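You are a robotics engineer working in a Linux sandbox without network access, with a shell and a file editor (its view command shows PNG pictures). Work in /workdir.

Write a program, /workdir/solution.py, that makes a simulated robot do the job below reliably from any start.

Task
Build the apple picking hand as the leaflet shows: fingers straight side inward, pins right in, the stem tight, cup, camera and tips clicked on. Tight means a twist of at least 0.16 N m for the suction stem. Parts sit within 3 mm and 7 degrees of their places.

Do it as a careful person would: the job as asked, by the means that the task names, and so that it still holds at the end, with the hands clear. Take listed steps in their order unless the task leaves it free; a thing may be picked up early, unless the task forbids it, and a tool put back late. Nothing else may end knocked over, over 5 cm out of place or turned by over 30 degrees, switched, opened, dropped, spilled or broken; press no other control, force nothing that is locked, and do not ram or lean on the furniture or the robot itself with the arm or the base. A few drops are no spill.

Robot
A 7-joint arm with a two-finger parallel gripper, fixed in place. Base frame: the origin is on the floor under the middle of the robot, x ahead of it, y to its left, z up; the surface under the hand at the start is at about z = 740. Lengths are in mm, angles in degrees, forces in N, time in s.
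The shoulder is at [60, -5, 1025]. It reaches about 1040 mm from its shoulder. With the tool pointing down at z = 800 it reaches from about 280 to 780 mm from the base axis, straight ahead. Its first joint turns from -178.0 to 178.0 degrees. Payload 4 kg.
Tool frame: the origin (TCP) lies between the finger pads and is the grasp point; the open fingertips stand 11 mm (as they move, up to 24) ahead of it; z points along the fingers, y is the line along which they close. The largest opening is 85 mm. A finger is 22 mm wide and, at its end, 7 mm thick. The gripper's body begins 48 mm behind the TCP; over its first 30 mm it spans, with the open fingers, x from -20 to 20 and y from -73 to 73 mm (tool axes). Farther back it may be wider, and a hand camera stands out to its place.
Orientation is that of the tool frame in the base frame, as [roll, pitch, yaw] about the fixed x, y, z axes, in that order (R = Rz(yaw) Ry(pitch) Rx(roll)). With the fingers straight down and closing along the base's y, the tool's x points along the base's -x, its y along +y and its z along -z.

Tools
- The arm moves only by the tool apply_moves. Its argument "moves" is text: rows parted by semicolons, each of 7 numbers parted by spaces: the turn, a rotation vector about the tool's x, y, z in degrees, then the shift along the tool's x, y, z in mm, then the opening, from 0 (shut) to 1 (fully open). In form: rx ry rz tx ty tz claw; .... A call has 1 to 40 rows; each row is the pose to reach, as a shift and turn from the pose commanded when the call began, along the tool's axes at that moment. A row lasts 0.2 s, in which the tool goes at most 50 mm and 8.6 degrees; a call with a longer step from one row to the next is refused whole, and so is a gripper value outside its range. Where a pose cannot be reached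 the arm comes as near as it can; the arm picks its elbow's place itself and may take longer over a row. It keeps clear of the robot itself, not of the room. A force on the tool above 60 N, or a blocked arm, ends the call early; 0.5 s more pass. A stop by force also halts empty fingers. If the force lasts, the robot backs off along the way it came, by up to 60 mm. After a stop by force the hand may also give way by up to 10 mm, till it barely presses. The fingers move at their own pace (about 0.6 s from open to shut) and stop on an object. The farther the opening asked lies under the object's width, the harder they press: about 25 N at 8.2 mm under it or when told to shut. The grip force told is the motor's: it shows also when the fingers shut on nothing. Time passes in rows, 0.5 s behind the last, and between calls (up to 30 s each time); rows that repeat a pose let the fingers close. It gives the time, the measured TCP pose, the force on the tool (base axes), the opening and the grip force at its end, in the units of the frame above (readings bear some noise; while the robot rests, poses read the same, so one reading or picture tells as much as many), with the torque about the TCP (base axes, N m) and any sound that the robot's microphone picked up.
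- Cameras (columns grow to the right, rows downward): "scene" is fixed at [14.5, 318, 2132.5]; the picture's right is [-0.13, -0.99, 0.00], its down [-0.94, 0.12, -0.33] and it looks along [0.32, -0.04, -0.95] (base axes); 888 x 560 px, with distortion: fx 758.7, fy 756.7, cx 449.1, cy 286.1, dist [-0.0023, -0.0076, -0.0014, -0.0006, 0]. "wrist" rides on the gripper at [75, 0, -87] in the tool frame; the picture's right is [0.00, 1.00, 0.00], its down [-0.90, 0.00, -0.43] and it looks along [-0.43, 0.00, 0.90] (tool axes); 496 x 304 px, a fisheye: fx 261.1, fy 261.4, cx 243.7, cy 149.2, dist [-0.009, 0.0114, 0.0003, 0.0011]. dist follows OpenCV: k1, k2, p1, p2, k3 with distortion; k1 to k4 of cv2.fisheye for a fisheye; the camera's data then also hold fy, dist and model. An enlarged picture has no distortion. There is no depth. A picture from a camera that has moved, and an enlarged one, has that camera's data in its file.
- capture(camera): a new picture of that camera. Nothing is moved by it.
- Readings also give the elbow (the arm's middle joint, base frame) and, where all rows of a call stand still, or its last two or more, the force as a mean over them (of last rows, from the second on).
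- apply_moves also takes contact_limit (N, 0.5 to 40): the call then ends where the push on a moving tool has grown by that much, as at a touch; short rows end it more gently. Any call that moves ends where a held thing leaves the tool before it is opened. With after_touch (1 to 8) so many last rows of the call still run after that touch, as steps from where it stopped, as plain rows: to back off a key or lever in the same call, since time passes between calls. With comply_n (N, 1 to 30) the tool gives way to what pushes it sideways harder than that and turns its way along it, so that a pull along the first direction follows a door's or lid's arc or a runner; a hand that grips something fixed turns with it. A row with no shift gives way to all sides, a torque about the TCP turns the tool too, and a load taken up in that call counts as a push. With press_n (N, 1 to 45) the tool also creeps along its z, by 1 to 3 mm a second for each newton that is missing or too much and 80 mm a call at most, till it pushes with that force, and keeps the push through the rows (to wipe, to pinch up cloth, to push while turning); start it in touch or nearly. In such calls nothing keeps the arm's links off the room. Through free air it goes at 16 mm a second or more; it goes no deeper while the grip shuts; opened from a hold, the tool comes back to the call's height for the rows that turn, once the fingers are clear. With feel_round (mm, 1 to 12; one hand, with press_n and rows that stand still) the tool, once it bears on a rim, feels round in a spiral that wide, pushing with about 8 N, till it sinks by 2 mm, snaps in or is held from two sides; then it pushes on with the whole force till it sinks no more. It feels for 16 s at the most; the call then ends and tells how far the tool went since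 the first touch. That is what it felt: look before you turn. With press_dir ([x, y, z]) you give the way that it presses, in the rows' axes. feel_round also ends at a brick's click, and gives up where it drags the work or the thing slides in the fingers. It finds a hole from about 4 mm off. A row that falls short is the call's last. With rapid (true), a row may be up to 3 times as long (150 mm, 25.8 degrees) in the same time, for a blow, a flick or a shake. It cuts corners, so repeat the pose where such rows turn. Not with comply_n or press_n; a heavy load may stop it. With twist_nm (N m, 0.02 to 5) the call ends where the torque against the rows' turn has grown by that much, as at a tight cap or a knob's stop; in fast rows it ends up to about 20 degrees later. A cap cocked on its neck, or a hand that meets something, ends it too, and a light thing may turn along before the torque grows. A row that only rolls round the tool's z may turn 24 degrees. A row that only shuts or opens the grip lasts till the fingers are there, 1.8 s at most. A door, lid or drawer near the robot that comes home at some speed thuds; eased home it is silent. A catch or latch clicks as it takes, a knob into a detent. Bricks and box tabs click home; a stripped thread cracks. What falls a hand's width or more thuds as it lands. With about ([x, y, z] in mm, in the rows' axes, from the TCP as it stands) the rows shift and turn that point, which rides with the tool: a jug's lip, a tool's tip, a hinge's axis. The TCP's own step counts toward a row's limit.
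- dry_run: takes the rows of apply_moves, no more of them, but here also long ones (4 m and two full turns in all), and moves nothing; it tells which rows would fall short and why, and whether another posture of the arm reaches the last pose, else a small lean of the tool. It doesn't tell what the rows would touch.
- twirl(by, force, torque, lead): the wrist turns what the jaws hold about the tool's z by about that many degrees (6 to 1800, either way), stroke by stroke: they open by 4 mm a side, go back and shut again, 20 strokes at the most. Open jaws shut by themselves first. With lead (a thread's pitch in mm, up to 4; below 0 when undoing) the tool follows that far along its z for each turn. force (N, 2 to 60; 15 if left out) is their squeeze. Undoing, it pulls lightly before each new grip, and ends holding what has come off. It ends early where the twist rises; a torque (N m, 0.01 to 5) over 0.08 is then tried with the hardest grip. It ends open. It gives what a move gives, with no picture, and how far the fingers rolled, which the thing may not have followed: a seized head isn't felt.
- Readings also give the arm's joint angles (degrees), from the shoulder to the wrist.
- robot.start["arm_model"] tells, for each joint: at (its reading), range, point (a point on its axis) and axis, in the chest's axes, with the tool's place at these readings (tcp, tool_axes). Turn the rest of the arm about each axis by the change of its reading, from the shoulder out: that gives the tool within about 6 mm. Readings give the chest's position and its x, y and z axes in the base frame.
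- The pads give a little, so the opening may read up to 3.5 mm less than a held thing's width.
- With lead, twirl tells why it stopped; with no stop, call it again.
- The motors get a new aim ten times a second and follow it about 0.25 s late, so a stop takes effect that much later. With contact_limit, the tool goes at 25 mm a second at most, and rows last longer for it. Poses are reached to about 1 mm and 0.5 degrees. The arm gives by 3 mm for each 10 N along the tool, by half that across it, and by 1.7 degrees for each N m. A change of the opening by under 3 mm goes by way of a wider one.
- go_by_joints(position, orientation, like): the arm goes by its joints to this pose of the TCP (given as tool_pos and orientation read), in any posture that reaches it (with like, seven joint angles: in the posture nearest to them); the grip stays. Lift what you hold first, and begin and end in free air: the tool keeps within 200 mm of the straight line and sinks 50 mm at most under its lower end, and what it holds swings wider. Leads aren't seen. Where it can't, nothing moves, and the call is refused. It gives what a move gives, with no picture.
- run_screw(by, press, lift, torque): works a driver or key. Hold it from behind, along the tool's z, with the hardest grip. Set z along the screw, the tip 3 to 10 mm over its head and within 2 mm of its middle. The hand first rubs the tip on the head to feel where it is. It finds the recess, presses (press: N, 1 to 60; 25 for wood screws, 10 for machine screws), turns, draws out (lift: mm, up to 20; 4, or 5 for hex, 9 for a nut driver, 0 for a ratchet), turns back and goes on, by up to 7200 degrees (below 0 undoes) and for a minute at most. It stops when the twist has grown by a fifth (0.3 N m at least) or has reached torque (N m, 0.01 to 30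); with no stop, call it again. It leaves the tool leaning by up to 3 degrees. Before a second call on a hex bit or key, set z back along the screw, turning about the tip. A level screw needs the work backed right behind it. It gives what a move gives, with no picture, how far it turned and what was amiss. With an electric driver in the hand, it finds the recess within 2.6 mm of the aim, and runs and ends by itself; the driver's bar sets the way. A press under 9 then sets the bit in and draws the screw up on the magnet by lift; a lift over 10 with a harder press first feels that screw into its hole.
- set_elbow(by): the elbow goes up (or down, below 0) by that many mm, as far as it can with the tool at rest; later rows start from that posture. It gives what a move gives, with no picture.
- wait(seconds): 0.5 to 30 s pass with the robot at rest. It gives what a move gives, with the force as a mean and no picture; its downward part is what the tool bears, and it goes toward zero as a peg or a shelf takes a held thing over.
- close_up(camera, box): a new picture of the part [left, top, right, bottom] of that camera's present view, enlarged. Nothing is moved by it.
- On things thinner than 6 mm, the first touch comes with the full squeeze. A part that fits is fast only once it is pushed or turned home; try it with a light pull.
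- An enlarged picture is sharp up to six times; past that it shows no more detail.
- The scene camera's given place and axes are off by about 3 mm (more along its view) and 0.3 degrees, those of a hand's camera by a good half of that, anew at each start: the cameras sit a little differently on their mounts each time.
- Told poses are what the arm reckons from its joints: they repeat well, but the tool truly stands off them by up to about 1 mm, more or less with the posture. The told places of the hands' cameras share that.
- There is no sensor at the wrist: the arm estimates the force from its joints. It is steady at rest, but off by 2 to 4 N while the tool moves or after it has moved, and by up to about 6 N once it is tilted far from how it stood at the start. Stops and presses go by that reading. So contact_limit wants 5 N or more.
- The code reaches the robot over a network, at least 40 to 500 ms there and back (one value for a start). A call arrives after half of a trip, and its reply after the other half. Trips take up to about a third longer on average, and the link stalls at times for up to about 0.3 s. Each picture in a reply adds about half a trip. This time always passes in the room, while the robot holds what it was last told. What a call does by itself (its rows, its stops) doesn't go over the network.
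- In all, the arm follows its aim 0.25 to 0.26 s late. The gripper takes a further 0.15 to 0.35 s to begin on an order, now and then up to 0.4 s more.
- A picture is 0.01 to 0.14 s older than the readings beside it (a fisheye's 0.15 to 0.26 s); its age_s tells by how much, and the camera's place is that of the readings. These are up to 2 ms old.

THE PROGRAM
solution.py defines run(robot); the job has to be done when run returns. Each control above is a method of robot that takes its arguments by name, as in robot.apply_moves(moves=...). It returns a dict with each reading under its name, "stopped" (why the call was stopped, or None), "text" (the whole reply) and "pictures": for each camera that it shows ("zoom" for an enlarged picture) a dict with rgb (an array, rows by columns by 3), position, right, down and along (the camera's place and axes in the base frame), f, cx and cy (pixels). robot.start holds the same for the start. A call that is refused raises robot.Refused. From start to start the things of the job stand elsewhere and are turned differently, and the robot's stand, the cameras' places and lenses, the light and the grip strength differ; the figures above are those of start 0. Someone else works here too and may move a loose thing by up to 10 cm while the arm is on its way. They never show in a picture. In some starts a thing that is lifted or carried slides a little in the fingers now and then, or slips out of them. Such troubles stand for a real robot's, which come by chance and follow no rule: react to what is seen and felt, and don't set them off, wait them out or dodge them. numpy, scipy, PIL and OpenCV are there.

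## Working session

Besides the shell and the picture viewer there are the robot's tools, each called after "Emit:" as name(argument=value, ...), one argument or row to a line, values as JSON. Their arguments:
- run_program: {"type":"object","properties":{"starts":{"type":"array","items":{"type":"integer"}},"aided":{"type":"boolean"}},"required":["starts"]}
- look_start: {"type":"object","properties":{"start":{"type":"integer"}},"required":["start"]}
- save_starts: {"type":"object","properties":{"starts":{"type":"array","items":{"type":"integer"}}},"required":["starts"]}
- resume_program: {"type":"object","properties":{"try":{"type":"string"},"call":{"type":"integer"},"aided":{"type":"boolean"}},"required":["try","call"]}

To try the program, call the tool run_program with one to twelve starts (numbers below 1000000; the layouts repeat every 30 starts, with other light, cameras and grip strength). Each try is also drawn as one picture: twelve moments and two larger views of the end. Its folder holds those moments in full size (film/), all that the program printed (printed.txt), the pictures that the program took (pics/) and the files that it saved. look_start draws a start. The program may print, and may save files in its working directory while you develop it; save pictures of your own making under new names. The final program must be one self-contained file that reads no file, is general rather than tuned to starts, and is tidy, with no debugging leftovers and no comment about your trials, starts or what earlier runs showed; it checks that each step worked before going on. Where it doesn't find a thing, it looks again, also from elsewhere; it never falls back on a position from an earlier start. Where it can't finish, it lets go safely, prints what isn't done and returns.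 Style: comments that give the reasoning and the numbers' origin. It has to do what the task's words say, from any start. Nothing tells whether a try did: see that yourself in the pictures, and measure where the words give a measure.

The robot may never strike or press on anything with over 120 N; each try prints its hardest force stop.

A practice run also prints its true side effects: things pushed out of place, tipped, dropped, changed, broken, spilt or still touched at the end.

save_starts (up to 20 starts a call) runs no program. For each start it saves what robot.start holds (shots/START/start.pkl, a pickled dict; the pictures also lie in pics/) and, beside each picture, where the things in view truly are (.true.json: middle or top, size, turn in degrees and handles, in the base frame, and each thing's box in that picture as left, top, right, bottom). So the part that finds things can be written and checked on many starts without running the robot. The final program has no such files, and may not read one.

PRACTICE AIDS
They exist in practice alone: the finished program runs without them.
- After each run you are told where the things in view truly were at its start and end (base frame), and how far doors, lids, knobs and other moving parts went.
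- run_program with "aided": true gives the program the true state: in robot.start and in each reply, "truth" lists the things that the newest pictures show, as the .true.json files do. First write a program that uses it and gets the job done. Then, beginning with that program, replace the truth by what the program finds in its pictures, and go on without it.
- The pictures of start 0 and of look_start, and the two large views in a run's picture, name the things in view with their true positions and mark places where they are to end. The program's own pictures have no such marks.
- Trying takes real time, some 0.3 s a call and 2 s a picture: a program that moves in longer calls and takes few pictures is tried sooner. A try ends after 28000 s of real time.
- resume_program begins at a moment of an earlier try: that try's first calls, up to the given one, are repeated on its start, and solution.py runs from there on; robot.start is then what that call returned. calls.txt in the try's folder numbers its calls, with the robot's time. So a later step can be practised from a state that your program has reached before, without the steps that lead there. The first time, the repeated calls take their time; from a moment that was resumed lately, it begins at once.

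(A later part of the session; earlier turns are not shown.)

```bash
cd /workdir/dev; cat src/40_world.py
```

```text
# --------------------------------------------------------------------------------------
# What stands where. Every picture checks all the things that it shows and adds new ones,
# so parts that were moved or dropped are found just as they were at first.
# --------------------------------------------------------------------------------------
class Thing(Body):
    """Something on the table. host is the rack or the palm that it sits in, seat its place on the palm."""

    def __init__(self, kind, pose, height, host=None):
        super().__init__(kind.shape, pose)
        self.kind, self.host, self.seat = kind, host, None
        self.height = height        # of its origin over the table; one picture can't tell it well
        self.up = pose[2, :3]       # in its own frame; each fit sets out from this, lest the errors add up
        self.score, self.scale = 0.0, 0.0       # how well and at how many pixels per mm it was seen
        self.view = None                        # the view that last showed it
        self.tumbled = False                    # whether its pose took several views to find
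        self.fast = self.checked = False        # once seated: clicked or screwed tight; seen to be home

    @property
    def upright(self):
        return abs(self.pose[2, 2]) > 0.98

    @property
    def settled(self):
        """Whether its pose is beyond doubt. A leaning part can pass for a flat one with up to 0.75."""
        return self.tumbled or self.score >= (0.8 if self.host is None else SURE)

    def doubt(self):
        """After the hand has been at a loose part, it has to be found anew."""
        if self.seat is None:
            self.score, self.tumbled = LIKELY, False


class World:
    def __init__(self):
        self.things, self.table = [], TABLE_Z
        self.vacated = []       # spots of the table where parts have stood
        self.anchor = None      # the palm's pose as it was first measured closely

    def one(self, kind):
        return next((thing for thing in self.things if thing.kind is kind), None)

    @property
    def palm(self):
        return self.one(PALM)

    def loose(self, kind):
        return [thing for thing in self.things if thing.kind is kind and thing.seat is None]

    def seated(self, seat):
        return next((thing for thing in self.things if thing.seat is seat), None)

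    def missing(self, kind):
        return sum(thing.kind is kind and thing.score >= SURE for thing in self.things) < len(kind.seats)

    def besides(self, thing):
        return [other for other in self.things if other is not thing]

    def refine(self, view, thing, others, reach=10, yaws=(0,)):
        """A copy of the thing, fitted to the picture within reach of where it is taken to be."""
        kind, scale = thing.kind, view.scale(thing.middle)
        pose = turn_about(thing.middle, turn_onto(thing.pose[:3, :3] @ thing.up, Z)) @ thing.pose
        pose[2, 3] = self.table + thing.height
        others = others + [Body(kind.content.shape, pose @ slot) for slot in kind.slots]
        pose = view.sweep(kind.shape, [turn_about(thing.middle, Z * yaw) @ pose for yaw in yaws],
                          grid(reach, 1.5 / scale), others, kind.colour)
        steady = thing.upright if thing.host is None else kind is PIN
        tilt_play = 0.1 if steady else 1.5
        found = Thing(kind, pose, thing.height, thing.host)
        found.pose = view.fit(found, others, (3, 3, 0.3, tilt_play, tilt_play, 4))
        found.score, found.scale = view.match(found, others, kind.colour if kind in PARTS else None), scale
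        found.view = view
        return found

    def track(self, view, thing):
        """Bring a thing's pose up to date. False if the view would show it but doesn't."""
        others = [other for other in self.besides(thing) if other.score >= SURE or other.kind not in PARTS]
        if view.edges(thing, others).share_seen < 0.5:
            return True
        found = self.refine(view, thing, others, yaws=(0,) if thing.kind.round and thing.upright else (0, -3, 3))
        closer = found.scale > 0.6 * thing.scale
        if found.score < (SURE if thing.kind in PARTS and closer and not thing.tumbled else LIKELY):
            # In its rack it may merely be hidden by one of its like that has fallen against it.
            middle = place(thing.pose, thing.shape.painted_corners.mean(axis=0))
            return thing.host is not None and view.read(view.masks[thing.kind.colour], view.project(middle))
        if (closer and not thing.tumbled) or (found.score >= SURE and (closer or apart(found.pose, thing.pose)[0] > 5)):
            thing.pose, thing.score, thing.scale = found.pose, found.score, found.scale
        thing.view = view
        return True

    def anchor_palm(self, pose):
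        """The palm is screwed down: where it seems to have shifted, the frame has, and all else with it."""
        offset = shift((pose - self.palm.pose)[:3, 3])
        for thing in self.things:
            thing.pose = offset @ thing.pose
        self.palm.pose = self.anchor = pose
        self.table = pose[2, 3] - DISC_HEIGHT

    def sight_palm(self, view):
        """Put the palm, with what is on it, where this view has it. False if the view doesn't show it well.

        The arm's error differs from posture to posture, so each step needs its own sighting.
        All of them set out from the anchor, lest their errors add up.
        """
        palm, others = Body(PALM.shape, self.anchor), self.besides(self.palm)
        start = view.sweep(palm.shape, [palm.pose], grid(5, 1.5 / view.scale(palm.middle)), others)
        palm.pose = view.fit(palm, others, (3, 3, 0.15, 0.01, 0.01, 1), start=start)
        if view.edges(palm, others).share_seen < 0.15 or view.match(palm, others) < 0.45:
            return False
        change = palm.pose @ inverse(self.palm.pose)
        for thing in self.things:
            if thing.kind is PALM or thing.seat is not None:
                thing.pose = change @ thing.pose
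        return True

    def find_fixture(self, view, kind, patches):
        """The palm by its disc, the holder by its socket, or a rack by the parts in it."""
        if kind.content:
            looks = [stocked(kind, numbers) for count in (3, 2, 1) for numbers in itertools.combinations(range(3), count)]
        else:
            looks = [(kind.shape, kind.shape.solids[kind is HOLDER])]
        height = DISC_HEIGHT * (kind is PALM)
        others = [thing for thing in self.things if thing.kind not in (kind, kind.content) and thing.score >= SURE]
        best = None
        for blob, (shape, corners) in itertools.product(patches, looks):
            upright = shift(Z * (self.table + height))
            if max(view.lay_on(blob, corners, turn(Z * yaw) @ upright)[0] for yaw in range(0, 180, 20)) < 0.3:
                continue
            laid = [view.lay_on(blob, corners, turn(Z * yaw) @ upright) for yaw in range(0, 360, 3)]
            most = max(overlap for overlap, _ in laid)
            poses = [pose for overlap, pose in laid if overlap > 0.75 * most]
            scale = view.scale(poses[0][:3, 3])
            body = Body(shape, view.sweep(shape, poses, grid(9, 2 / scale), []))
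            body.pose = view.fit(body, others, (3, 3, 0.3, 0.05, 0.05, 4))
            score = view.match(body, others)
            if score > (best.score if best else 0.5) and view.edges(body, others).share_seen > 0.6:
                best = Thing(kind, body.pose, height)
                best.score, best.scale = score, scale
                if score > 0.7:
                    break
        return best

    def find_palm(self, view):
        return self.find_fixture(view, PALM, blobs(view.masks['pale'] & ~view.cover(view.screens), bridge=3))

    def find_leaflet(self, view):
        """It stands behind the palm and faces the robot; its edges tell just where."""
        ground = shift(-DISC_HEIGHT * Z) @ self.palm.pose @ shift(170 * X)
        step = 2.5 / view.scale(ground[:3, 3])
        offsets = grid(300, step)
        offsets = offsets[np.abs(offsets[:, 0]) < 90] @ ground[:3, :3].T
        pose = view.sweep(LEAFLET.shape, [ground @ turn(Z * yaw) for yaw in range(-16, 17, 2)],
                          offsets, [], LEAFLET.colour)
        return self.refine(view, Thing(LEAFLET, pose, 0.0), [], yaws=np.arange(-2, 2.1, 0.5))

    def find_part(self, view, kind, blob):
        """The likeliest way in which a part of this kind, in a rack or on the table, makes this blob."""
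        corners = kind.shape.painted_corners
        others = [thing for thing in self.things if thing.score >= SURE or thing.kind not in PARTS]
        found = [self.refine(view, Thing(kind, rack.pose @ slot, slot[2, 3], rack), others, reach=4)
                 for rack in self.things if rack.kind.content is kind
                 for slot in rack.kind.slots if view.overlap(blob, place(rack.pose @ slot, corners)) > 0.12]
        found = [part for part in found
                 if not any(other.kind is kind and apart(other.pose, part.pose)[0] < 15 for other in others)]
        for rest in kind.rests:
            if max((part.score for part in found), default=0) > (0.7 if found and found[0].host else 0.85):
                break
            alike = kind.round and abs(rest[2, 2]) > 0.98
            laid = [view.lay_on(blob, corners, shift(Z * self.table) @ turn(Z * yaw) @ rest)
                    for yaw in range(0, 360, 360 if alike else 6)]
            # A blob's shape leaves in doubt which end is which, so each quarter turn gets its chance.
            for quarter in range(0, len(laid), 15):
                overlap, pose = max(laid[quarter:quarter + 15], key=lambda pair: pair[0])
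                if overlap > 0.3:
                    found.append(self.refine(view, Thing(kind, pose, rest[2, 3]), others, reach=6,
                                             yaws=(0,) if alike else (0, -4, 4, -10, 10)))
        found = [part for part in found
                 if part.host is not None or not any(part.touches(other, -2) for other in others)]
        # Where the picture is too coarse to tell, a part most likely stands as it was put out.
        return max(found, key=lambda part: part.score + 0.12 * (part.pose[2, 2] > 0.98) / part.scale, default=None)

    def find_tumbled(self, views, kind, spot):
        """A part near spot that lies anyhow, on or against other things, from views of several sides."""
        guesses = [part for part in self.loose(kind)
                   if np.linalg.norm((part.middle - spot)[:2]) < (15 if part.settled else 60)]
        self.things = [thing for thing in self.things if thing not in guesses]
        others = [thing for thing in self.things if thing.score >= SURE or thing.kind not in PARTS]

        def rated(part):
            weights = [view.edges(part, others).share_seen + 1e-6 for view in views]
            part.score = np.average([max(view.match(part, others, colour) for colour in {kind.colour, kind.hue})
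                                     for view in views], weights=weights) * min(1, sum(weights))
            return part

        def fitted(pose):
            for _ in range(2):
                pose = views[0].fit(Body(kind.shape, pose), others, (3, 3, 3, 15, 15, 15), also=views[1:])
            part = Thing(kind, pose, pose[2, 3] - self.table)
            for seat in kind.seats:
                if self.seated(seat) is None and any(np.all(np.less(apart(self.palm.pose @ seat @ twin, pose), (3, 10)))
                                                     for twin in kind.twins):
                    part.host, part.seat = self.palm, seat
            return part

        def possible(part):
            """One of its ends may stick in a socket, but not its middle."""
            return part.seat is not None or (part.heights.min() > self.table - 3 and all(
                other.shape.distance(place(inverse(other.pose), [part.middle]), 3) > 1 for other in others))

        def candidates(view, colour):
            known = [thing for thing in others if thing.kind is kind or colour == 'pale']
            largest = (2 * kind.shape.radius * view.scale(spot + 80 * Z)) ** 2
            return [blob for blob in self.patches(view, colour, known) if cv2.contourArea(blob) < largest][:8]

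        patches = {view: [blob for colour in {kind.colour, kind.hue} for blob in candidates(view, colour)]
                   for view in views}
        meetings = [(point, pairs) for point, pairs in triangulate(patches, self.table + np.arange(4, 170, 2))
                    if np.linalg.norm((point - spot)[:2]) < 90]
        found = [fitted(pose) for point, pairs in meetings[:4]
                 for pose in poses_by_outline(kind, point, pairs)]
        # A free fit always does a little better than one that keeps to the table.
        best = max(map(rated, guesses + list(filter(possible, found))),
                   key=lambda part: part.score + 0.08 * (part in guesses), default=None)
        if best is None or best.score < 0.5:        # in three views at once, that is as good as SURE in one
            return None
        best.tumbled, best.score = True, max(best.score, SURE)
        best.view, best.scale = views[-1], views[-1].scale(best.middle)
        self.things.append(best)
        return best

    def patches(self, view, colour, known, bridge=5):
        """Blobs of a colour on the table that neither the robot, the leaflet nor these things account for."""
        screened = view.cover([*view.screens, self.one(LEAFLET)], grow=5)
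        found = blobs(view.masks[colour] & ~screened & ~view.cover(known), bridge)
        ground = found and view.masks['brown'] | screened | view.cover(self.things)

        def on_table(blob):
            """Within the arm's reach and with table all round, unlike a leaf on the floor."""
            middle = centroid(blob)
            around = middle + ring(np.linalg.norm(blob - middle, axis=1).max() + 5, 0)[:, :2]
            distance = np.linalg.norm((view.cast(middle, self.table) - SHOULDER)[:2])
            return 200 < distance < 980 and view.read(ground, around).mean() > 0.7

        return list(filter(on_table, found))

    def unexplained(self, view, colour, wanted, gone=(), bridge=5):
        """Any thing has pale, grey or dark spots, but only its like shares a part's hue."""
        known = [thing for thing in self.things if not (thing in gone and thing.kind is wanted)
                 and (colour in ('pale', 'grey', 'dark') or thing.kind is wanted)]
        return self.patches(view, colour, known, bridge)

    def hints(self, view, kind):
        """Spots where the view shows at least 30 square mm of a part's colour, but no part for sure."""
        doubtful = [part for part in self.loose(kind) if part.score < SURE]
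        spots = [(view.cast(centroid(blob), self.table + 20), cv2.contourArea(blob))
                 for blob in self.unexplained(view, kind.colour, kind, doubtful)[:3]]
        return [spot for spot, area in spots if area > 30 * view.scale(spot) ** 2]

    def update(self, view):
        """Check the known things against the view, then account for the colours that are left over."""
        doubtful = [thing for thing in self.things if thing.kind in PARTS and thing.seat is None
                    and thing.score < SURE and view.frames(view.project(thing.middle))]
        self.things = [thing for thing in self.things if thing not in doubtful]
        gone = [thing for thing in self.things
                if thing.kind not in (PALM, LEAFLET) and thing.seat is None and not self.track(view, thing)]
        self.things = [thing for thing in self.things if thing not in gone or thing.kind not in PARTS]

        for kind in (FINGER_RACK, PIN_RACK, FINGER, PIN, CUP, STEM, TIP, HOLDER, CAMERA, FILTER):
            if kind in PARTS:
                # Parts that overlap in the picture make one blob, which gives them up one by one.
                for _ in kind.seats:
                    count = len(self.things)
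                    for blob in self.unexplained(view, kind.colour, kind, gone)[:6]:
                        part = self.find_part(view, kind, blob)
                        if part is not None and part.score > LIKELY:
                            self.things.append(part)
                    if len(self.things) == count:
                        break
            elif self.one(kind) in (None, *gone):
                if kind.content:
                    pitch = int(SLOT_OFFSETS[-1] * view.scale(view.cast(view.centre, self.table)))
                    patches = self.unexplained(view, kind.content.colour, kind, gone, pitch)
                else:
                    patches = self.unexplained(view, 'grey', kind, gone)
                found = self.find_fixture(view, kind, patches)
                if found is not None:
                    # Whatever was taken to be in the old one, or where the new one stands, is found anew.
                    self.things = [thing for thing in self.things if kind not in (thing.kind, thing.host and thing.host.kind)
                                   and not (thing.kind in PARTS and thing.touches(found, -2))] + [found]
```

```bash
cd /workdir/dev; cat src/50_arm.py src/60_plan.py
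```

```text
# --------------------------------------------------------------------------------------
# The arm.
# --------------------------------------------------------------------------------------
SHOULDER = np.array([60.0, 0.0, 1025.0])
UPPER_ARM, FOREARM, HAND = 420.8, 314.4, 309.5      # between the joints, from the arm model
FULL_OPENING = 85.0
GIVE = np.array([0.15, 0.15, 0.3])                  # mm per N along the tool's axes, as told
OUTWARD_DOWN = frame(-Y, -Z, np.zeros(3))           # fingers down, camera away from the robot
WIDE = (104, 10, 384, 290)                          # boxes of the hand camera: the surroundings,
NEAR = (144, 60, 344, 260)                          # and the held part with its seat


class Trouble(Exception):
    """A step didn't go as planned; a fresh look and another try may mend it."""


class Failure(Exception):
    """The job can't go on."""


def wrist_of(poses):
    """The wrist's centre as seen from the shoulder."""
    return poses[..., :3, 3] - HAND * poses[..., :3, 2] - SHOULDER


def twist(poses, axis, zero):
    """How far the tool is rolled from direction zero once its z is swung onto axis."""
    x, z = poses[..., :3, 0], poses[..., :3, 2]
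    x = x - (z + axis) * (dot(x, axis) / (1.000001 + dot(z, axis)))[..., None]
    return np.degrees(np.arctan2(dot(x, np.cross(zero, axis)), dot(x, zero)))


def outward(points):
    return unit((points - SHOULDER) * (1, 1, 0))


def roll_of(poses):
    """The camera's bearing: 0 is away from the robot. The last joint can't take it through 180."""
    return twist(poses, -Z, outward(poses[..., :3, 3]))


def upright_tool(point, roll):
    return shift(point) @ turn(Z * (heading(point - SHOULDER) + roll)) @ OUTWARD_DOWN


def strain(poses):
    """How awkward tool poses are for the arm with its elbow up; infinite near a joint's limit."""
    z, wrist = poses[..., :3, 2], wrist_of(poses)
    span, out = np.linalg.norm(wrist, axis=-1), unit(wrist * (1, 1, 0))
    at_wrist = np.arccos(np.clip((FOREARM ** 2 + span ** 2 - UPPER_ARM ** 2) / (2 * FOREARM * span), -1, 1))
    dip = (np.arcsin(wrist[..., 2] / span) - at_wrist)[..., None]
    forearm, side = out * np.cos(dip) + Z * np.sin(dip), np.cross(Z, out)
    above = np.cross(forearm, side)
    fifth = np.degrees(np.arctan2(dot(z, side), np.maximum(np.abs(dot(z, above)), 0.3)))
    sixth = np.degrees(np.arccos(np.clip(dot(z, forearm), -1, 1)))
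    seventh = np.maximum(np.abs(twist(poses, forearm, above) + fifth), np.abs(roll_of(poses)))
    tilt = np.degrees(np.arccos(np.clip(-z[..., 2], -1, 1)))
    radius = np.linalg.norm(wrist[..., :2], axis=-1)
    cost = np.zeros(span.shape)
    # Each measure: where it begins to cost, the excess that costs 1, and where it is ruled out.
    for measure, easy, dear, limit in ((seventh, 115, 30, 183), (sixth, 100, 8, 113), (tilt, 0, 30, 63),
                                       (span, 685, 20, 724), (-span, -310, 25, -265), (-radius, -250, 30, -200)):
        cost += np.where(measure > limit, np.inf, (np.maximum(measure - easy, 0) / dear) ** 2)
    return cost


def within_reach(pose):
    """The pose, leant about its TCP as far as it takes to keep the elbow a little bent."""
    side = np.cross(Z, outward(pose[:3, 3]))
    for _ in range(60):
        if np.linalg.norm(wrist_of(pose)) <= 725:
            break
        pose = turn_about(pose[:3, 3], -side) @ pose
    return pose


def crossing(a, b, last_joint):
    """Poses from a (left out) to b that go round the shoulder and never turn the camera past the robot.

    The tool passes through upright halfway, so that the wrist's joints don't wind up over time.
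    """
    ends = []
    for pose in (a, b):
        arm = pose[:3, 3] - SHOULDER
        lean = turn_of(turn(-Z * heading(arm)) @ pose @ inverse(turn(Z * roll_of(pose)) @ OUTWARD_DOWN))
        ends.append([heading(arm), np.hypot(*arm[:2]), arm[2], roll_of(pose), *lean])
    ends[0][3] = last_joint + wrap(ends[0][3] - last_joint)     # near 180 only the joint tells the side
    straighten = min(1.0, apart(a, b)[1] / 60)
    way = [a]
    for t in np.linspace(0, 1, 121)[1:]:
        bearing, radius, height, roll, *lean = np.array([1 - t, t]) @ ends
        lean = np.array(lean) * (1 - straighten * np.sin(np.pi * t))
        way.append(within_reach(shift(SHOULDER) @ turn(Z * bearing) @ shift((radius, 0, height))
                                @ turn(lean) @ turn(Z * roll) @ OUTWARD_DOWN))
    rows = [a]
    for pose, following in zip(way[1:], way[2:]):
        length, angle = apart(rows[-1], following)
        if length > 40 or angle > 7:
            rows += between(rows[-1], pose, 40)
    return (rows + between(rows[-1], b, 40))[1:]


def hand_bodies(tool, opening):
    return [Body(jaws_shape(round(opening)), tool), Body(WRIST, tool)]


LIMB = Shape([lathe((65, -65), (65, UPPER_ARM + 65), sides=12)], spacing=50)


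class Arm:
    """The robot in terms of poses. Rows count from the commanded pose, which is kept in aim."""

    def __init__(self, robot):
        self.robot, self.sounds = robot, []
        self.note(robot.start)
        self.aim, self.opening, self.tare = self.pose, min(self.width, FULL_OPENING), self.force
        self.mount = inverse(self.pose) @ self.camera_pose(robot.start['pictures']['wrist'])

    @staticmethod
    def camera_pose(picture):
        pose = shift(picture['position'])
        pose[:3, :3] = Rotation.from_matrix(np.c_[picture['right'], picture['down'], picture['along']]).as_matrix()
        return pose

    def note(self, reply):
        self.pose = shift(reply['tool_pos'])
        self.pose[:3, :3] = Rotation.from_euler('xyz', reply['orientation'], degrees=True).as_matrix()
        self.width, self.squeeze = reply['grip_width'], reply['finger_force']
        self.force = np.array(reply['ft_force'], float)
        self.joints, self.elbow = np.array(reply['joint angles']), np.array(reply['elbow'])
        if reply.get('heard'):
            self.sounds.append(str(reply['heard']))

    def call(self, control, **arguments):
        try:
            reply = getattr(self.robot, control)(**arguments)
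        except self.robot.Refused as refusal:
            raise Trouble(f'{control} was refused: {refusal}') from None
        if 'tool_pos' in reply:
            self.note(reply)
        return reply

    def reckon_aim(self):
        """After the robot has moved by itself: the aim is off the pose by the arm's give under its load."""
        load = (self.force - self.tare) @ self.pose[:3, :3]
        self.aim = self.pose @ shift(-GIVE * load)

    def rows(self, poses):
        steps = [inverse(self.aim) @ pose for pose in poses]
        return ';'.join(' '.join(f'{n:.3f}' for n in (*turn_of(step), *step[:3, 3], self.opening / FULL_OPENING))
                        for step in steps)

    def follow(self, poses, **limits):
        """Go through the poses, a row each. Gives the reason if the robot stopped short."""
        poses = [*poses, poses[-1]]
        for first in range(0, len(poses), 20):      # 20 rows keep a call's turn under half a turn
            rows = poses[first:first + 20]
            stopped = self.call('apply_moves', moves=self.rows(rows), **limits)['stopped']
            if stopped:
                self.reckon_aim()
                return stopped
            self.aim = rows[-1]
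        return None

    def move(self, poses, **limits):
        """Follow poses through free air."""
        stopped = self.follow(poses, **limits)
        if stopped:
            raise Trouble('the arm ' + stopped.split(';')[0])
        # Friction leaves the tool up to 0.5 mm off its aim at random; what is left is my own error.
        length, angle = apart(self.aim, self.pose)
        self.aim, self.tare = blend(self.aim, self.pose, 1.0 if length > 1.5 or angle > 1 else 0.5), self.force

    def go(self, goal, step=25.0, **limits):
        self.move(between(self.aim, goal, step), **limits)

    def grip(self, opening):
        self.opening = float(np.clip(opening, 0, FULL_OPENING))
        for _ in range(3):      # now and then the gripper begins so late that the call is over
            self.follow([self.aim])
            if abs(self.width - self.opening) < 1.5 or (self.width > self.opening and self.squeeze > 0.6):
                break

    def press(self, direction, force, **options):
        """Push along a direction of the base frame, then take the load off without drawing back."""
        self.call('apply_moves', moves=self.rows([self.aim] * 8), press_n=force,
                  press_dir=[float(n) for n in direction @ self.aim[:3, :3]], **options)
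        self.reckon_aim()
        pressed = self.pose
        self.follow(between(self.aim, pressed, 5))
        return pressed

    def unwind(self, point):
        """Go by the joints to point, fingers down, in the posture that strain assumes."""
        wrist = wrist_of(upright_tool(point, 0))
        span = np.linalg.norm(wrist)
        at_shoulder = np.arccos((UPPER_ARM ** 2 + span ** 2 - FOREARM ** 2) / (2 * UPPER_ARM * span))
        second = np.degrees(np.arccos(wrist[2] / span) - at_shoulder)
        fourth = np.degrees(np.arccos((span ** 2 - UPPER_ARM ** 2 - FOREARM ** 2) / (2 * UPPER_ARM * FOREARM)))
        roll = np.clip(self.joints[6], -120, 120)
        angles = Rotation.from_matrix(upright_tool(point, roll)[:3, :3]).as_euler('xyz', degrees=True)
        like = (heading(wrist), second, 0, fourth, 0, 180 - second - fourth, roll)
        self.call('go_by_joints', position=[float(n) for n in point], orientation=[float(n) for n in angles],
                  like=[float(n) for n in like])
        self.aim, self.tare = self.pose, self.force

    @property
    def wound_up(self):
        """Whether the elbow has drifted to one side, or the wrist has turned over."""
        side = unit(np.cross(Z, wrist_of(self.pose)))
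        return abs((self.elbow - SHOULDER) @ side) > 120 or abs(self.joints[2]) > 80 or abs(self.joints[4]) > 130

    def hand_view(self, box):
        picture = self.call('close_up', camera='wrist', box=list(box))['pictures']['zoom']
        return View(picture, self.pose @ self.mount, hand_bodies(self.pose, self.width)[:1])

    def scene_view(self, box):
        picture = self.call('close_up', camera='scene', box=[int(n) for n in box])['pictures']['zoom']
        limbs = [Body(LIMB, shift(self.elbow) @ turn(turn_onto(Z, end - self.elbow)))
                 for end in (SHOULDER, SHOULDER + wrist_of(self.pose))]
        return View(picture, self.camera_pose(picture), hand_bodies(self.pose, self.width) + limbs)

    def calibrate_camera(self):
        """The hand camera sits a few mm off its told place; the pads in its picture show by how much."""
        view = self.hand_view(WIDE)
        view.screens, jaws = [], Body(jaws_shape(round(self.width, 1)), self.pose)
        right, down, along = view.pose[:3, :3].T
        start = view.sweep(jaws.shape, [shift(along * depth) @ jaws.pose for depth in range(-6, 7, 2)],
                           grid(6, 0.4, right, down), [])
        jaws.pose = view.fit(jaws, [], (2, 2, 3, 0.1, 0.1, 0.15), view.pose, start)
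        if view.match(jaws, []) < SURE:
            return False
        self.mount = inverse(jaws.pose) @ view.pose
        return True


# --------------------------------------------------------------------------------------
# Planning: a grasp has to suit both where the part is and where it goes.
# --------------------------------------------------------------------------------------
STAND_OFF = 50.0        # the hand waits this far back from a grasp: clear of the part, which is mid-picture
MARGINS = (6, 2, 0.8)   # from loose neighbours: roomy if it can be had, at the least the error of a look
SNUG = 1.2              # from the table and from what the part sits in, which are measured closely
RAKE_DEPTH = 2.0        # into a part's top: by the arm's give that makes about 6 N
LEANS = (0, 6, 12, 18, 24, 31, 40, 50, 60, 70, 80, 90)

# A place for a part: its pose there, the ways out (lists of shifts), what it sits in, its seat.
Berth = collections.namedtuple('Berth', 'pose exits host seat')
# The part's pose in the tool frame, its width between the pads, and how poor a hold that is.
Grasp = collections.namedtuple('Grasp', 'hold width cost')
# The tool's pose at a berth, the part's way out, and how wide the jaws may open there.
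Visit = collections.namedtuple('Visit', 'berth tool exit opening cost')
# Which part to take, by what grasp and visit, and the berth to bring it to.
Plan = collections.namedtuple('Plan', 'part grasp visit goal')


@functools.lru_cache(maxsize=None)
def grasps_of(kind):
    """All ways to hold a part: the hand leans about the line along which the pads close."""
    grasps = []
    for (number, (grip, width, floor)), lean, side, across, rise in itertools.product(
            enumerate([*kind.grips, *kind.hauls]), LEANS, (1, -1), (11, 7.5, 4.5), (0, 3, 7)):
        haul = number >= len(kind.grips)
        held = place(inverse(grip), kind.shape.corners)[:, 2].max() - floor - rise
        if held < 5 or (lean, side, across) == (0, -1, 11) or (haul and (rise or lean not in (0, 31, 60, 90))):
            continue
        cost = (4 if haul else 0.3 * number) + (11 - across) ** 2 / 20 + rise / 3
        sin, cos = np.sin(np.radians(lean)) + 1e-9, np.cos(np.radians(lean)) + 1e-9
        # The pads' leading corner reaches past the part's axis by across, and the axis leaves the
        # pads, by their end or by their side, at the grip's floor. The corner is rounded by 5 mm.
        across = max(across, 4.5 + 5 * (sin + cos - 1))
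        abreast = np.array([side * (11 - across * cos), 0, fingertip(width) - across * sin])
        inside = min(across * sin / cos, (22 - across * cos) / sin)
        hold = frame(Y, np.array([side * sin, 0, -cos]), abreast) @ shift(-Z * (inside + floor + rise))
        grasps.append(Grasp(hold @ inverse(grip), width, cost))
    return grasps


def socket_berth(kind, pose, host, seat=None):
    """A part leaves a seat or a slot along its axis; a pin must also clear the finger's bulge."""
    depth = (host.kind if seat is None else kind).depth + (14 if kind is PIN else 8)
    return Berth(pose, [[pose[:3, 2] * depth]], host, seat)


class Planner:
    def __init__(self, world, arm):
        self.world, self.arm = world, arm

    def clear(self, bodies, obstacles, margin, host=None):
        def room(thing):
            return min(margin, SNUG) if host is not None and host in (thing, thing.host) else margin

        return (all(body.heights.min() > self.world.table + min(margin, SNUG) for body in bodies)
                and not any(body.touches(thing, room(thing)) for body in bodies for thing in obstacles))

    def table_berth(self, pose):
        """From the table a part goes straight up, or first out from under the palm's rim."""
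        away = unit((pose[:3, 3] - self.world.palm.pose[:3, 3]) * (1, 1, 0))
        return Berth(pose, [[30 * Z]] + [[3 * Z + out * away, 30 * Z + out * away] for out in (15, 35)], None, None)

    def berth_of(self, part):
        if part.host is None:
            return self.table_berth(part.pose)
        return socket_berth(part.kind, part.pose, part.host, part.seat)

    def seat_pose(self, kind, seat):
        """A tip's seat is its finger's stud, which the play in the socket lets stand up to 3 mm off."""
        if kind is TIP:
            number = next(n for n, other in enumerate(TIP.seats) if other is seat)
            return self.world.seated(FINGER.seats[number]).pose @ inverse(FINGER.seats[number]) @ seat
        return self.world.palm.pose @ seat

    def free_spots(self, obstacles):
        """The two roomiest spots within easy reach. Lying between things, they are on the table."""
        middles = np.array([thing.middle for thing in obstacles if thing.score >= SURE or thing.kind not in PARTS])
        spots = np.vstack([(a + b) / 2 for a, b in itertools.combinations([*middles, *self.world.vacated], 2)]
                          + self.world.vacated) * (1, 1, 0) + Z * self.world.table
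        taken = np.vstack([place(thing.pose, thing.shape.probes[::3]) for thing in obstacles])
        room = np.linalg.norm(spots[:, None, :2] - taken[:, :2], axis=2).min(axis=1)
        merit = np.minimum(room, 110) - 0.2 * np.abs(np.linalg.norm((spots - SHOULDER)[:, :2], axis=1) - 520)
        return spots[np.argsort(-merit)[:2]]

    def seat_berth(self, kind, seat):
        return socket_berth(kind, self.seat_pose(kind, seat), self.world.palm, seat)

    def free_seats(self, kind):
        return [self.seat_berth(kind, seat) for seat in kind.seats if self.world.seated(seat) is None]

    def stopovers(self, kind, obstacles):
        """Lists of berths from which a new grasp can do better, the handiest first."""
        rack = self.world.one(FINGER_RACK)
        if rack and kind is FINGER:
            yield [socket_berth(kind, rack.pose @ slot, rack) for slot in rack.kind.slots
                   if not any(apart(rack.pose @ slot, other.pose)[0] < 20 for other in self.world.loose(kind))]
        spots = self.free_spots(obstacles)
        for rest in kind.rests:
            # Laid crosswise to the arm, a part can be taken from either end with the camera either way.
            standing = rest[2, 2] > 0.98
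            yield [self.table_berth(shift(spot + Z * (0 if standing else 3))
                                    @ turn(Z * (heading(spot - SHOULDER) + yaw - heading(rest[:3, 2]))) @ rest)
                   for spot in spots for yaw in ((0, 45, 90, 135) if standing and not kind.round else (100, 260))]

    def options(self, kind, grasp, berths):
        """(cost, berth, tool pose) for all the poses within the arm's range, the cheapest first."""
        if not berths:
            return []
        tools = np.array([berth.pose for berth in berths])[:, None] @ kind.twins @ inverse(grasp.hold)
        lifted = np.array([shift(berth.exits[0][-1]) for berth in berths])[:, None] @ tools
        costs = np.max([strain(poses) for poses in (tools, tools @ shift(-STAND_OFF * Z), lifted)], axis=0)
        # The root makes a plan stick once the hand has turned to it.
        costs += 0.3 * np.linalg.norm(tools[..., :3, :3] - self.arm.pose[:3, :3], axis=(-1, -2)) ** 0.5
        return sorted(((costs[at], berths[at[0]], tools[at]) for at in zip(*np.nonzero(np.isfinite(costs)))),
                      key=lambda option: option[0])

    def visit(self, kind, grasp, options, obstacles, margin, budget=np.inf):
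        """The first of the options at which the hand, open or holding the part, comes and goes freely."""
        def and_above(pose):
            return [pose] + [within_reach(shift(Z * up) @ pose) for up in (35, 70, 110, 150)]

        def hand_clear(poses, opening):
            return all(self.clear(hand_bodies(pose, opening), obstacles, margin, berth.host) for pose in poses)

        def exit_clear(exit):
            poses = [shift(exit[0] / 2) @ tool, shift(exit[0]) @ tool, *and_above(shift(exit[-1]) @ tool)]
            in_the_way = [thing for thing in obstacles if berth.host is None or berth.host not in (thing, thing.host)]
            return hand_clear(poses, grasp.width) and not any(
                Body(kind.shape, pose @ grasp.hold).touches(thing, margin - 3) for pose in poses for thing in in_the_way)

        for cost, berth, tool in options:
            if cost >= budget:
                break
            if not hand_clear([tool], grasp.width):
                continue
            way_in = [tool, tool @ shift(-Z * STAND_OFF / 2), *and_above(tool @ shift(-Z * STAND_OFF))]
            spare = next((spare for spare in (16, 8) if hand_clear(way_in, grasp.width + spare)), None)
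            exit = spare and next((exit for exit in berth.exits if exit_clear(exit)), None)
            if exit:
                return Visit(berth, tool, exit, grasp.width + spare, cost)
        return None

    def carry(self, part, berths, obstacles):
        """The cheapest plan that takes a part to one of these berths, or None."""
        kind, grasps = part.kind, grasps_of(part.kind)
        starts = [self.options(kind, grasp, [self.berth_of(part)]) for grasp in grasps]
        ends = [here and self.options(kind, grasp, berths) for grasp, here in zip(grasps, starts)]
        # A tight fit costs as much as leaning by 35 degrees at both ends.
        bounds = sorted((grasps[n].cost + starts[n][0][0] + ends[n][0][0] + 3 * tight, n, tight)
                        for n in range(len(grasps)) if ends[n] for tight in range(len(MARGINS)))
        best, least = None, np.inf
        for bound, n, tight in bounds:
            if bound >= least:
                break
            spent = grasps[n].cost + 3 * tight
            first = self.visit(kind, grasps[n], starts[n], obstacles, MARGINS[tight], least - spent - ends[n][0][0])
            second = first and self.visit(kind, grasps[n], ends[n], obstacles, MARGINS[tight], least - spent - first.cost)
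            if second:
                best, least = Plan(part, grasps[n], first, second.berth), spent + first.cost + second.cost
        return best

    def plan(self, part):
        """What to carry where, so that this part gets to a seat or at least a step nearer; else None."""
        kind, world = part.kind, self.world
        obstacles = world.besides(part)
        plan = self.carry(part, self.free_seats(kind), obstacles)
        if plan is None and kind is FINGER:
            # A hand that has to lean to reach the rack can't serve the far socket. A finger that is
            # in already can be taken upright, though, and so move over to make room.
            for other in filter(None, map(world.seated, kind.seats)):
                if plan is None and self.carry(part, [self.seat_berth(kind, other.seat)],
                                               [thing for thing in obstacles if thing is not other]):
                    plan = self.carry(other, self.free_seats(kind), world.besides(other))
        for berths in self.stopovers(kind, obstacles) if plan is None else ():
            plan = plan or self.carry(part, berths, obstacles)
        return plan

    def rake(self, part):
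        """A tool pose with the shut fingers on a hemmed-in part, and the shift that draws it toward the open."""
        obstacles = self.world.besides(part)
        top = outermost(place(part.pose, part.shape.painted_corners), Z)
        taken = np.vstack([place(thing.pose, thing.shape.probes) for thing in obstacles])
        taken = taken[taken[:, 2] > part.heights.min() + 3]
        for way in sorted(ring(30, 0, sides=24), key=lambda way: -np.linalg.norm((taken - top - way)[:, :2], axis=1).min()):
            if any(Body(part.shape, shift(share * way + 2 * Z) @ part.pose).touches(thing, -2)
                   for share in (0.3, 0.6, 1) for thing in obstacles):
                continue
            for tilt, roll in itertools.product((0, 25, 50), sorted(range(-150, 151, 30), key=abs)):
                tool = turn_about(top, tilt * np.cross(Z, unit(way))) @ upright_tool(top, roll)
                tool = shift(top - outermost(place(tool, jaws_shape(0).painted_corners), -Z) - RAKE_DEPTH * Z) @ tool
                poses = [shift(share * way + up * Z) @ tool @ shift(-back * Z) for share in (0, 0.5, 1)
                         for back, up in ((0, 0), (STAND_OFF / 2, 0), (STAND_OFF, 0), (STAND_OFF, 40), (STAND_OFF, 90))]
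                if np.isfinite(strain(np.array(poses[:3]))).all() and all(
                        self.clear(hand_bodies(pose, 0), obstacles, -RAKE_DEPTH) for pose in poses):
                    return tool, way
        raise Trouble(f'the hand has no room at the {part.kind.name}')

    def put(self, kind, grasp, goal):
        """The visit that sets the held part down: at goal if the grasp still allows it; with no goal, aside."""
        def choices():
            if goal is not None:
                yield [goal if goal.seat is None else self.seat_berth(kind, goal.seat)]
                yield self.free_seats(kind)
            yield from self.stopovers(kind, self.world.things)
            # If it can't be set on a side of its own, it is lowered to the table just as it hangs.
            tools = [upright_tool(spot, roll) for spot in self.free_spots(self.world.things) for roll in (0, 90)]
            hanging = Body(kind.shape, upright_tool(np.zeros(3), 0) @ grasp.hold)
            rise = max(-hanging.heights.min(), fingertip(grasp.width) + 2)
            yield [self.table_berth(shift(rise * Z) @ tool @ grasp.hold) for tool in tools]

        for berths in choices():
            options = self.options(kind, grasp, berths)
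            # The last margin lets a part that has slid a little still go in.
            for margin in (*MARGINS, -1.5):
                visit = self.visit(kind, grasp, options, self.world.things, margin)
                if visit:
                    return visit
        raise Trouble(f'there is no room to put the {kind.name} down')

    def route(self, goal, opening, load=()):
        """Poses that take the hand, with the bodies in load (tool frame), up, across and down to goal."""
        def bodies(tool):
            return hand_bodies(tool, opening) + [Body(body.shape, tool @ body.pose) for body in load]

        def raised(tool, floor):
            return within_reach(shift(Z * max(0, floor - min(body.heights.min() for body in bodies(tool)))) @ tool)

        start, things = self.arm.aim, self.world.things
        length, angle = apart(start, goal)
        direct = between(start, goal, 15)
        if length < 8 and angle < 6:
            return direct
        if length < 140 and angle < 35 and all(self.clear(bodies(pose), things, 5) for pose in direct):
            return direct
        # Loose things may have been moved unseen, so the hand crosses above the tallest of them.
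        lowest = max([self.world.table + 45] + [thing.heights.max() for thing in things
                                                if thing.kind not in (PALM, LEAFLET) and thing.seat is None]) + 18
        for floor in lowest + np.arange(0, 260, 25):
            up, over = raised(start, floor), raised(goal, floor)
            across = crossing(up, over, self.arm.joints[6])
            halves = [blend(a, b, 0.5) for a, b in zip([up, *across], across)]
            if all(self.clear(bodies(pose), things, 12) for pose in across + halves):
                return between(start, up, 25) + across + between(over, goal, 25)
        raise Trouble('there is no clear way for the hand')
```

```bash
cd /workdir/dev; sed -n 1,290p src/70_task.py
```

```text
# --------------------------------------------------------------------------------------
# The job.
# --------------------------------------------------------------------------------------
TOUCH = 7.0         # N: just over the force reading's error in motion
PRESS = 14.0        # N: enough for the clicks; from about 20 N the parts slide between the pads
SHOVE = 25.0        # N: with the shut fingers, for a part that stands proud
HOME = 1.2          # mm: a part this near its seat is in; the task allows 3
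ASKEW = 5.0         # degrees: the task allows 7
TIGHT = 0.22        # N m: a good third over the 0.16 that is asked for
PITCH = 1.5         # mm a turn, of the stem's thread


class Builder:
    def __init__(self, robot):
        self.arm, self.world = Arm(robot), World()
        self.planner = Planner(self.world, self.arm)
        scene = robot.start['pictures']['scene']
        self.whole_scene = View(scene, Arm.camera_pose(scene), [])
        self.scene_error, self.done = np.zeros(3), []
        self.kind = self.grasp = self.goal = None       # of the part in the hand
        self.wary = False       # whether the present part has given trouble, and so may lie anyhow
        self.fumbles = 0        # grasps in a row that came to nothing
        self.pin_lifts = collections.deque((-0.3, -0.8, 0.2))       # mm: heights to try in a post's hole

    # ---- getting about and looking ----

    def travel(self, goal):
        arm = self.arm
        load = [Body(self.kind.shape, self.grasp.hold)] if self.grasp else []
        for fell_short in (False, True):
            if fell_short or (arm.wound_up and apart(arm.pose, goal)[0] > 140):
                self.unwind()
            arm.move(self.planner.route(goal, arm.width, load))
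            length, angle = apart(arm.pose, goal)
            if length < 6 and angle < 3:
                return
        raise Trouble('the arm fell short of its goal')

    @contextlib.contextmanager
    def venture(self):
        """Work close to things from the present pose, and come back to it if there is trouble."""
        haven = self.arm.aim
        try:
            yield
        except Trouble:
            self.arm.follow(between(self.arm.aim, haven, 8))
            raise

    def unwind(self):
        """Put the arm's posture right. The hand may swing for that, so it first rises over the leaflet."""
        point = (SHOULDER + 420 * outward(self.arm.pose[:3, 3])) * (1, 1, 0) + Z * (self.world.table + 340)
        above = within_reach(shift(Z * (point[2] - self.arm.pose[2, 3])) @ self.arm.aim)
        self.arm.move(between(self.arm.aim, above, 40))
        with contextlib.suppress(Trouble):      # rows still work in an odd posture, if not everywhere
            self.arm.unwind(point)

    def look(self):
        view = self.arm.hand_view(WIDE)
        self.world.update(view)
        return view

    def hover(self, point, height=170, roll=None):
        """Go above a point, which the hand camera then has near the middle of its picture."""
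        roll = np.clip(roll_of(self.arm.pose), -120, 120) if roll is None else roll
        radius = np.clip(np.linalg.norm((point - SHOULDER)[:2]), 290, 800)
        for up in range(height, 420, 25):
            spot = (SHOULDER + radius * outward(point)) * (1, 1, 0) + Z * (self.world.table + up)
            pose = within_reach(upright_tool(spot, roll))
            if self.planner.clear(hand_bodies(pose, FULL_OPENING), self.world.things, 20):
                break
        self.travel(pose)
        if self.arm.opening < 50:
            self.arm.grip(60)

    def scene_view(self, point, half_width):
        whole = self.whole_scene
        half = np.minimum(half_width * whole.scale(point) * whole.size / whole.size[0], whole.size / 2)
        centre = np.clip(whole.project(point), half, whole.size - half)
        view = self.arm.scene_view((*(centre - half), *(centre + half)))
        view.pose = shift(self.scene_error) @ view.pose
        return view

    def lookouts(self, near):
        """Points from above which the hand camera covers the table, the nearest first."""
        points = [SHOULDER + place(turn(Z * (heading(near - SHOULDER) + bearing)), radius * X)
                  for radius, bearings in ((450, (-50, 0, 50)), (720, (-45, -15, 15, 45))) for bearing in bearings]
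        return sorted(points, key=lambda point: np.linalg.norm((point - self.arm.pose[:3, 3])[:2]))

    def step_aside(self):
        """Draw the arm back to one side and then the other, first away from the scene camera."""
        ahead = self.world.palm.middle - SHOULDER
        away = -1 if np.cross(ahead, self.whole_scene.eye - SHOULDER)[2] > 0 else 1
        for side in (away, -away):
            yield self.hover(SHOULDER + place(turn(Z * (heading(ahead) + side * 60)), 300 * X), 320)

    def overlook(self):
        view = self.scene_view(self.world.palm.middle - 60 * outward(self.world.palm.middle), 640)
        self.world.update(view)
        return view

    def glimpses_of_palm(self):
        """Where the palm seems to be: by the scene camera, and failing that from over the table."""
        yield self.world.find_palm(self.scene_view(self.arm.pose[:3, 3], 2000))
        for point in self.lookouts(self.arm.pose[:3, 3]):
            self.hover(point, 320, roll=0)
            yield self.world.find_palm(self.scene_view(point, 2000))
            yield self.world.find_palm(self.arm.hand_view(WIDE))

    def survey(self):
        """Find the kit from above, then measure the palm closely with the hand camera."""
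        world = self.world
        self.unwind()
        for guess in filter(None, self.glimpses_of_palm()):
            world.things, leaflets = [guess], []
            for _ in itertools.chain([None], self.step_aside()):
                leaflets.append(world.find_leaflet(self.scene_view(guess.middle, 900)))
                world.things = world.besides(world.one(LEAFLET)) + [max(leaflets, key=lambda thing: thing.score)]
                self.overlook()
                if world.one(LEAFLET).score > 0.5 and all(map(world.one, (*PARTS, FINGER_RACK, PIN_RACK, HOLDER))):
                    break
            for roll in (None, -90, 90):
                self.hover(guess.middle, 200, roll)
                if not self.arm.calibrate_camera():
                    continue
                view = self.arm.hand_view(WIDE)
                palm, before = world.find_palm(view), guess.pose
                if palm:
                    world.anchor_palm(view.fit(palm, [], (3, 3, 5, 0.01, 0.01, 2)))
                    guess.score, self.scene_error = palm.score, (guess.pose - before)[:3, 3]
                    world.update(view)
                    return
        raise Trouble('the palm was not found')

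    def study(self, kind, spot):
        """Look at a spot from above, and from two more sides unless that settles it. Gives the part there."""
        world, views, first = self.world, [], np.clip(roll_of(self.arm.pose), -120, 120)
        for roll in [first] + sorted((-115, 0, 115), key=lambda roll: abs(roll - first))[1:]:
            self.hover(spot, roll=roll)
            views.append(self.look())
            seen = [part for part in world.loose(kind) if part.view is views[-1]]
            part = min(seen, key=lambda part: np.linalg.norm(part.middle - spot), default=None)
            if part and (part.settled if self.wary else part.score >= SURE):
                if np.linalg.norm(part.middle - spot) < 40 or not world.missing(kind):
                    return part
        return world.find_tumbled(views, kind, spot)

    def leads(self, kind):
        """Lists of spots where a missing part may be. Each further list takes a wider search."""
        world = self.world
        yield [part.middle for part in world.loose(kind) if part.score < SURE]
        self.hover(self.arm.pose[:3, 3], 220)
        yield world.hints(self.look(), kind)
        for _ in self.step_aside():
            yield world.hints(self.overlook(), kind)
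        for fixture in filter(None, map(world.one, (PALM, FINGER_RACK, PIN_RACK, HOLDER))):
            yield [fixture.middle]
        # From beside the palm the camera sees in under its disc.
        for point in [*place(world.palm.pose, ring(110, 0, sides=4)), *self.lookouts(world.palm.middle)]:
            with contextlib.suppress(Trouble):
                self.hover(point, 220, np.clip(wrap(heading(point - world.palm.middle) - heading(point - SHOULDER)), -120, 120))
            yield world.hints(self.look(), kind)

    def muster(self, kind):
        """Search until all the parts of this kind are known: one that has fallen may lie in the way."""
        studied = []
        for spots in self.leads(kind):
            for spot in spots:
                if self.world.missing(kind) and all(np.linalg.norm((spot - old)[:2]) > 20 for old in studied):
                    studied.append(spot)
                    self.study(kind, spot)
            if not self.world.missing(kind):
                return

    def locate(self, kind):
        """A part of this kind that is not yet done with, just seen by the hand camera."""
        for _ in range(4):
            self.muster(kind)
            parts = [part for part in self.world.things if part.kind is kind and part.score >= SURE and not part.checked]
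            if not parts:
                break
            # Strays go first, then the nearer parts: that leaves room to lean the hand toward the farther ones.
            part = min(parts, key=lambda part: (part.seat is None, part.host is not None,
                                                np.linalg.norm(part.middle - SHOULDER)))
            part = part if part.seat is not None else self.study(kind, part.middle)
            if part:
                return part
        raise Failure(f'no {kind.name} was found')

    # ---- taking a part ----

    def take(self, part):
        arm, kind = self.arm, part.kind
        for _ in range(5):
            plan = self.planner.plan(part)
            if part.host is None and (plan is None or self.fumbles > 1):
                return self.rake(part)
            if plan is None:
                raise Trouble(f'the hand has no room to take the {kind.name}')
            part, grasp, visit, self.goal = plan
            ready = visit.tool @ shift(-STAND_OFF * Z)
            length, angle = apart(arm.pose, ready)
            if length < 7 and angle < 5:
                break
            arm.grip(visit.opening)
            self.travel(ready)
            self.look()
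            if part not in self.world.things:
                near = [other for other in self.world.loose(kind) if np.linalg.norm(other.middle - part.middle) < 15]
                if not near:
                    raise Trouble(f'the {kind.name} is no longer where it was')
                part = near[0]
        else:
            raise Trouble(f'the looks at the {kind.name} do not agree')
        if arm.opening != visit.opening:
            arm.grip(visit.opening)
        arm.go(ready)
        self.fumbles += 1
        part.doubt()
        with self.venture():
            arm.go(visit.tool, step=5, contact_limit=TOUCH + 2)
            closing, racked = arm.pose, part.host is not None and part.host.kind is PIN_RACK
            if racked:
                self.draw_pin(part, visit)
            arm.grip(0)
            if not -4 < arm.width - grasp.width < 3:        # the pads give by up to 3.5 mm
                arm.grip(visit.opening)
                raise Trouble(f'the jaws did not close on the {kind.name}')
        # The pads centre the part between them and square it up; along them it stays as it stood.
        slip = (inverse(closing) @ visit.tool)[:3, 3] * (1, 0, 1)
        self.kind, self.grasp, self.fumbles = kind, grasp._replace(hold=shift(slip) @ grasp.hold), 0
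        self.world.things.remove(part)
        if part.host is None:
            self.world.vacated.append(part.middle)
        for offset in () if racked else visit.exit:
            arm.go(shift(offset) @ closing, step=6)

    def rake(self, part):
        """Draw a part that the jaws can't get round toward the open, with the shut fingers' ends."""
        arm, self.fumbles = self.arm, 0
        part.doubt()
        tool, way = self.planner.rake(part)
        arm.grip(0)
        self.travel(tool @ shift(-STAND_OFF * Z))
        arm.follow(between(arm.aim, tool, 4), contact_limit=TOUCH)
        arm.follow(between(arm.aim, shift(way) @ arm.aim, 2), contact_limit=2 * TOUCH)      # slowly, lest it roll off
        arm.go(arm.aim @ shift(-STAND_OFF * Z), step=10)
        self.wary = True

    def draw_pin(self, pin, visit):
        """Draw a pin out of its post.

        The rack is so light that any rub drags it along; it then cocks on the pin and locks.
        So the pin is levelled, which gives it 0.5 mm of play all round. Until only its point is
        in, it is held with a mere 4 N, which lets it yield as much again.
        """
        arm, rack, closing = self.arm, pin.host, self.arm.pose
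        way_out = -rack.pose[:3, 0] * np.linalg.norm(visit.exit[0])
        level = turn_about(place(pin.pose, PIN.depth / 2 * Z), turn_onto(pin.pose[:3, 2], way_out)) @ closing
        level = shift(Z * self.pin_lifts[0]) @ level
        arm.grip(PIN.grips[0][1] - 1.5)
        arm.move([level] + between(level, shift(22 * unit(way_out)) @ level, 3))
        arm.opening = 0
        arm.go(shift(way_out) @ level, step=3)
        moved = self.world.refine(arm.hand_view(WIDE), rack, [], reach=36, yaws=range(-8, 9, 2))
        dragged = (moved.pose @ inverse(rack.pose) @ pin.pose - pin.pose)[:3, 3]
        if moved.score > LIKELY and (way_out - dragged) @ unit(way_out) < PIN.depth - 2:
            arm.go(level, step=5)
            arm.grip(visit.opening)
            self.pin_lifts.rotate(-1)
            raise Trouble('the pin took its rack along')

    def check_grip(self):
        if self.grasp and self.arm.width < self.grasp.width - 7:
            self.arm.grip(self.grasp.width + 8)
            self.grasp = None
            raise Trouble(f'the {self.kind.name} slipped out of the fingers')

    def sight_held(self, view):
        """Measure how the part sits in the jaws: it can slide along the pads and turn between them."""
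        kind, tool = self.kind, self.arm.pose
        taken, pads = Body(kind.shape, tool @ self.grasp.hold), tool @ shift(Z * (fingertip(self.grasp.width) - 8))
        others = [thing for thing in self.world.things if thing.seat is not None]

        def fitted(play, start=None):
            return Body(kind.shape, view.fit(taken, others, play, pads, start, swell=2))

        def merit(body):
            """From 0 to 2. Of two fits that look alike, the one with less slip is the likelier."""
```

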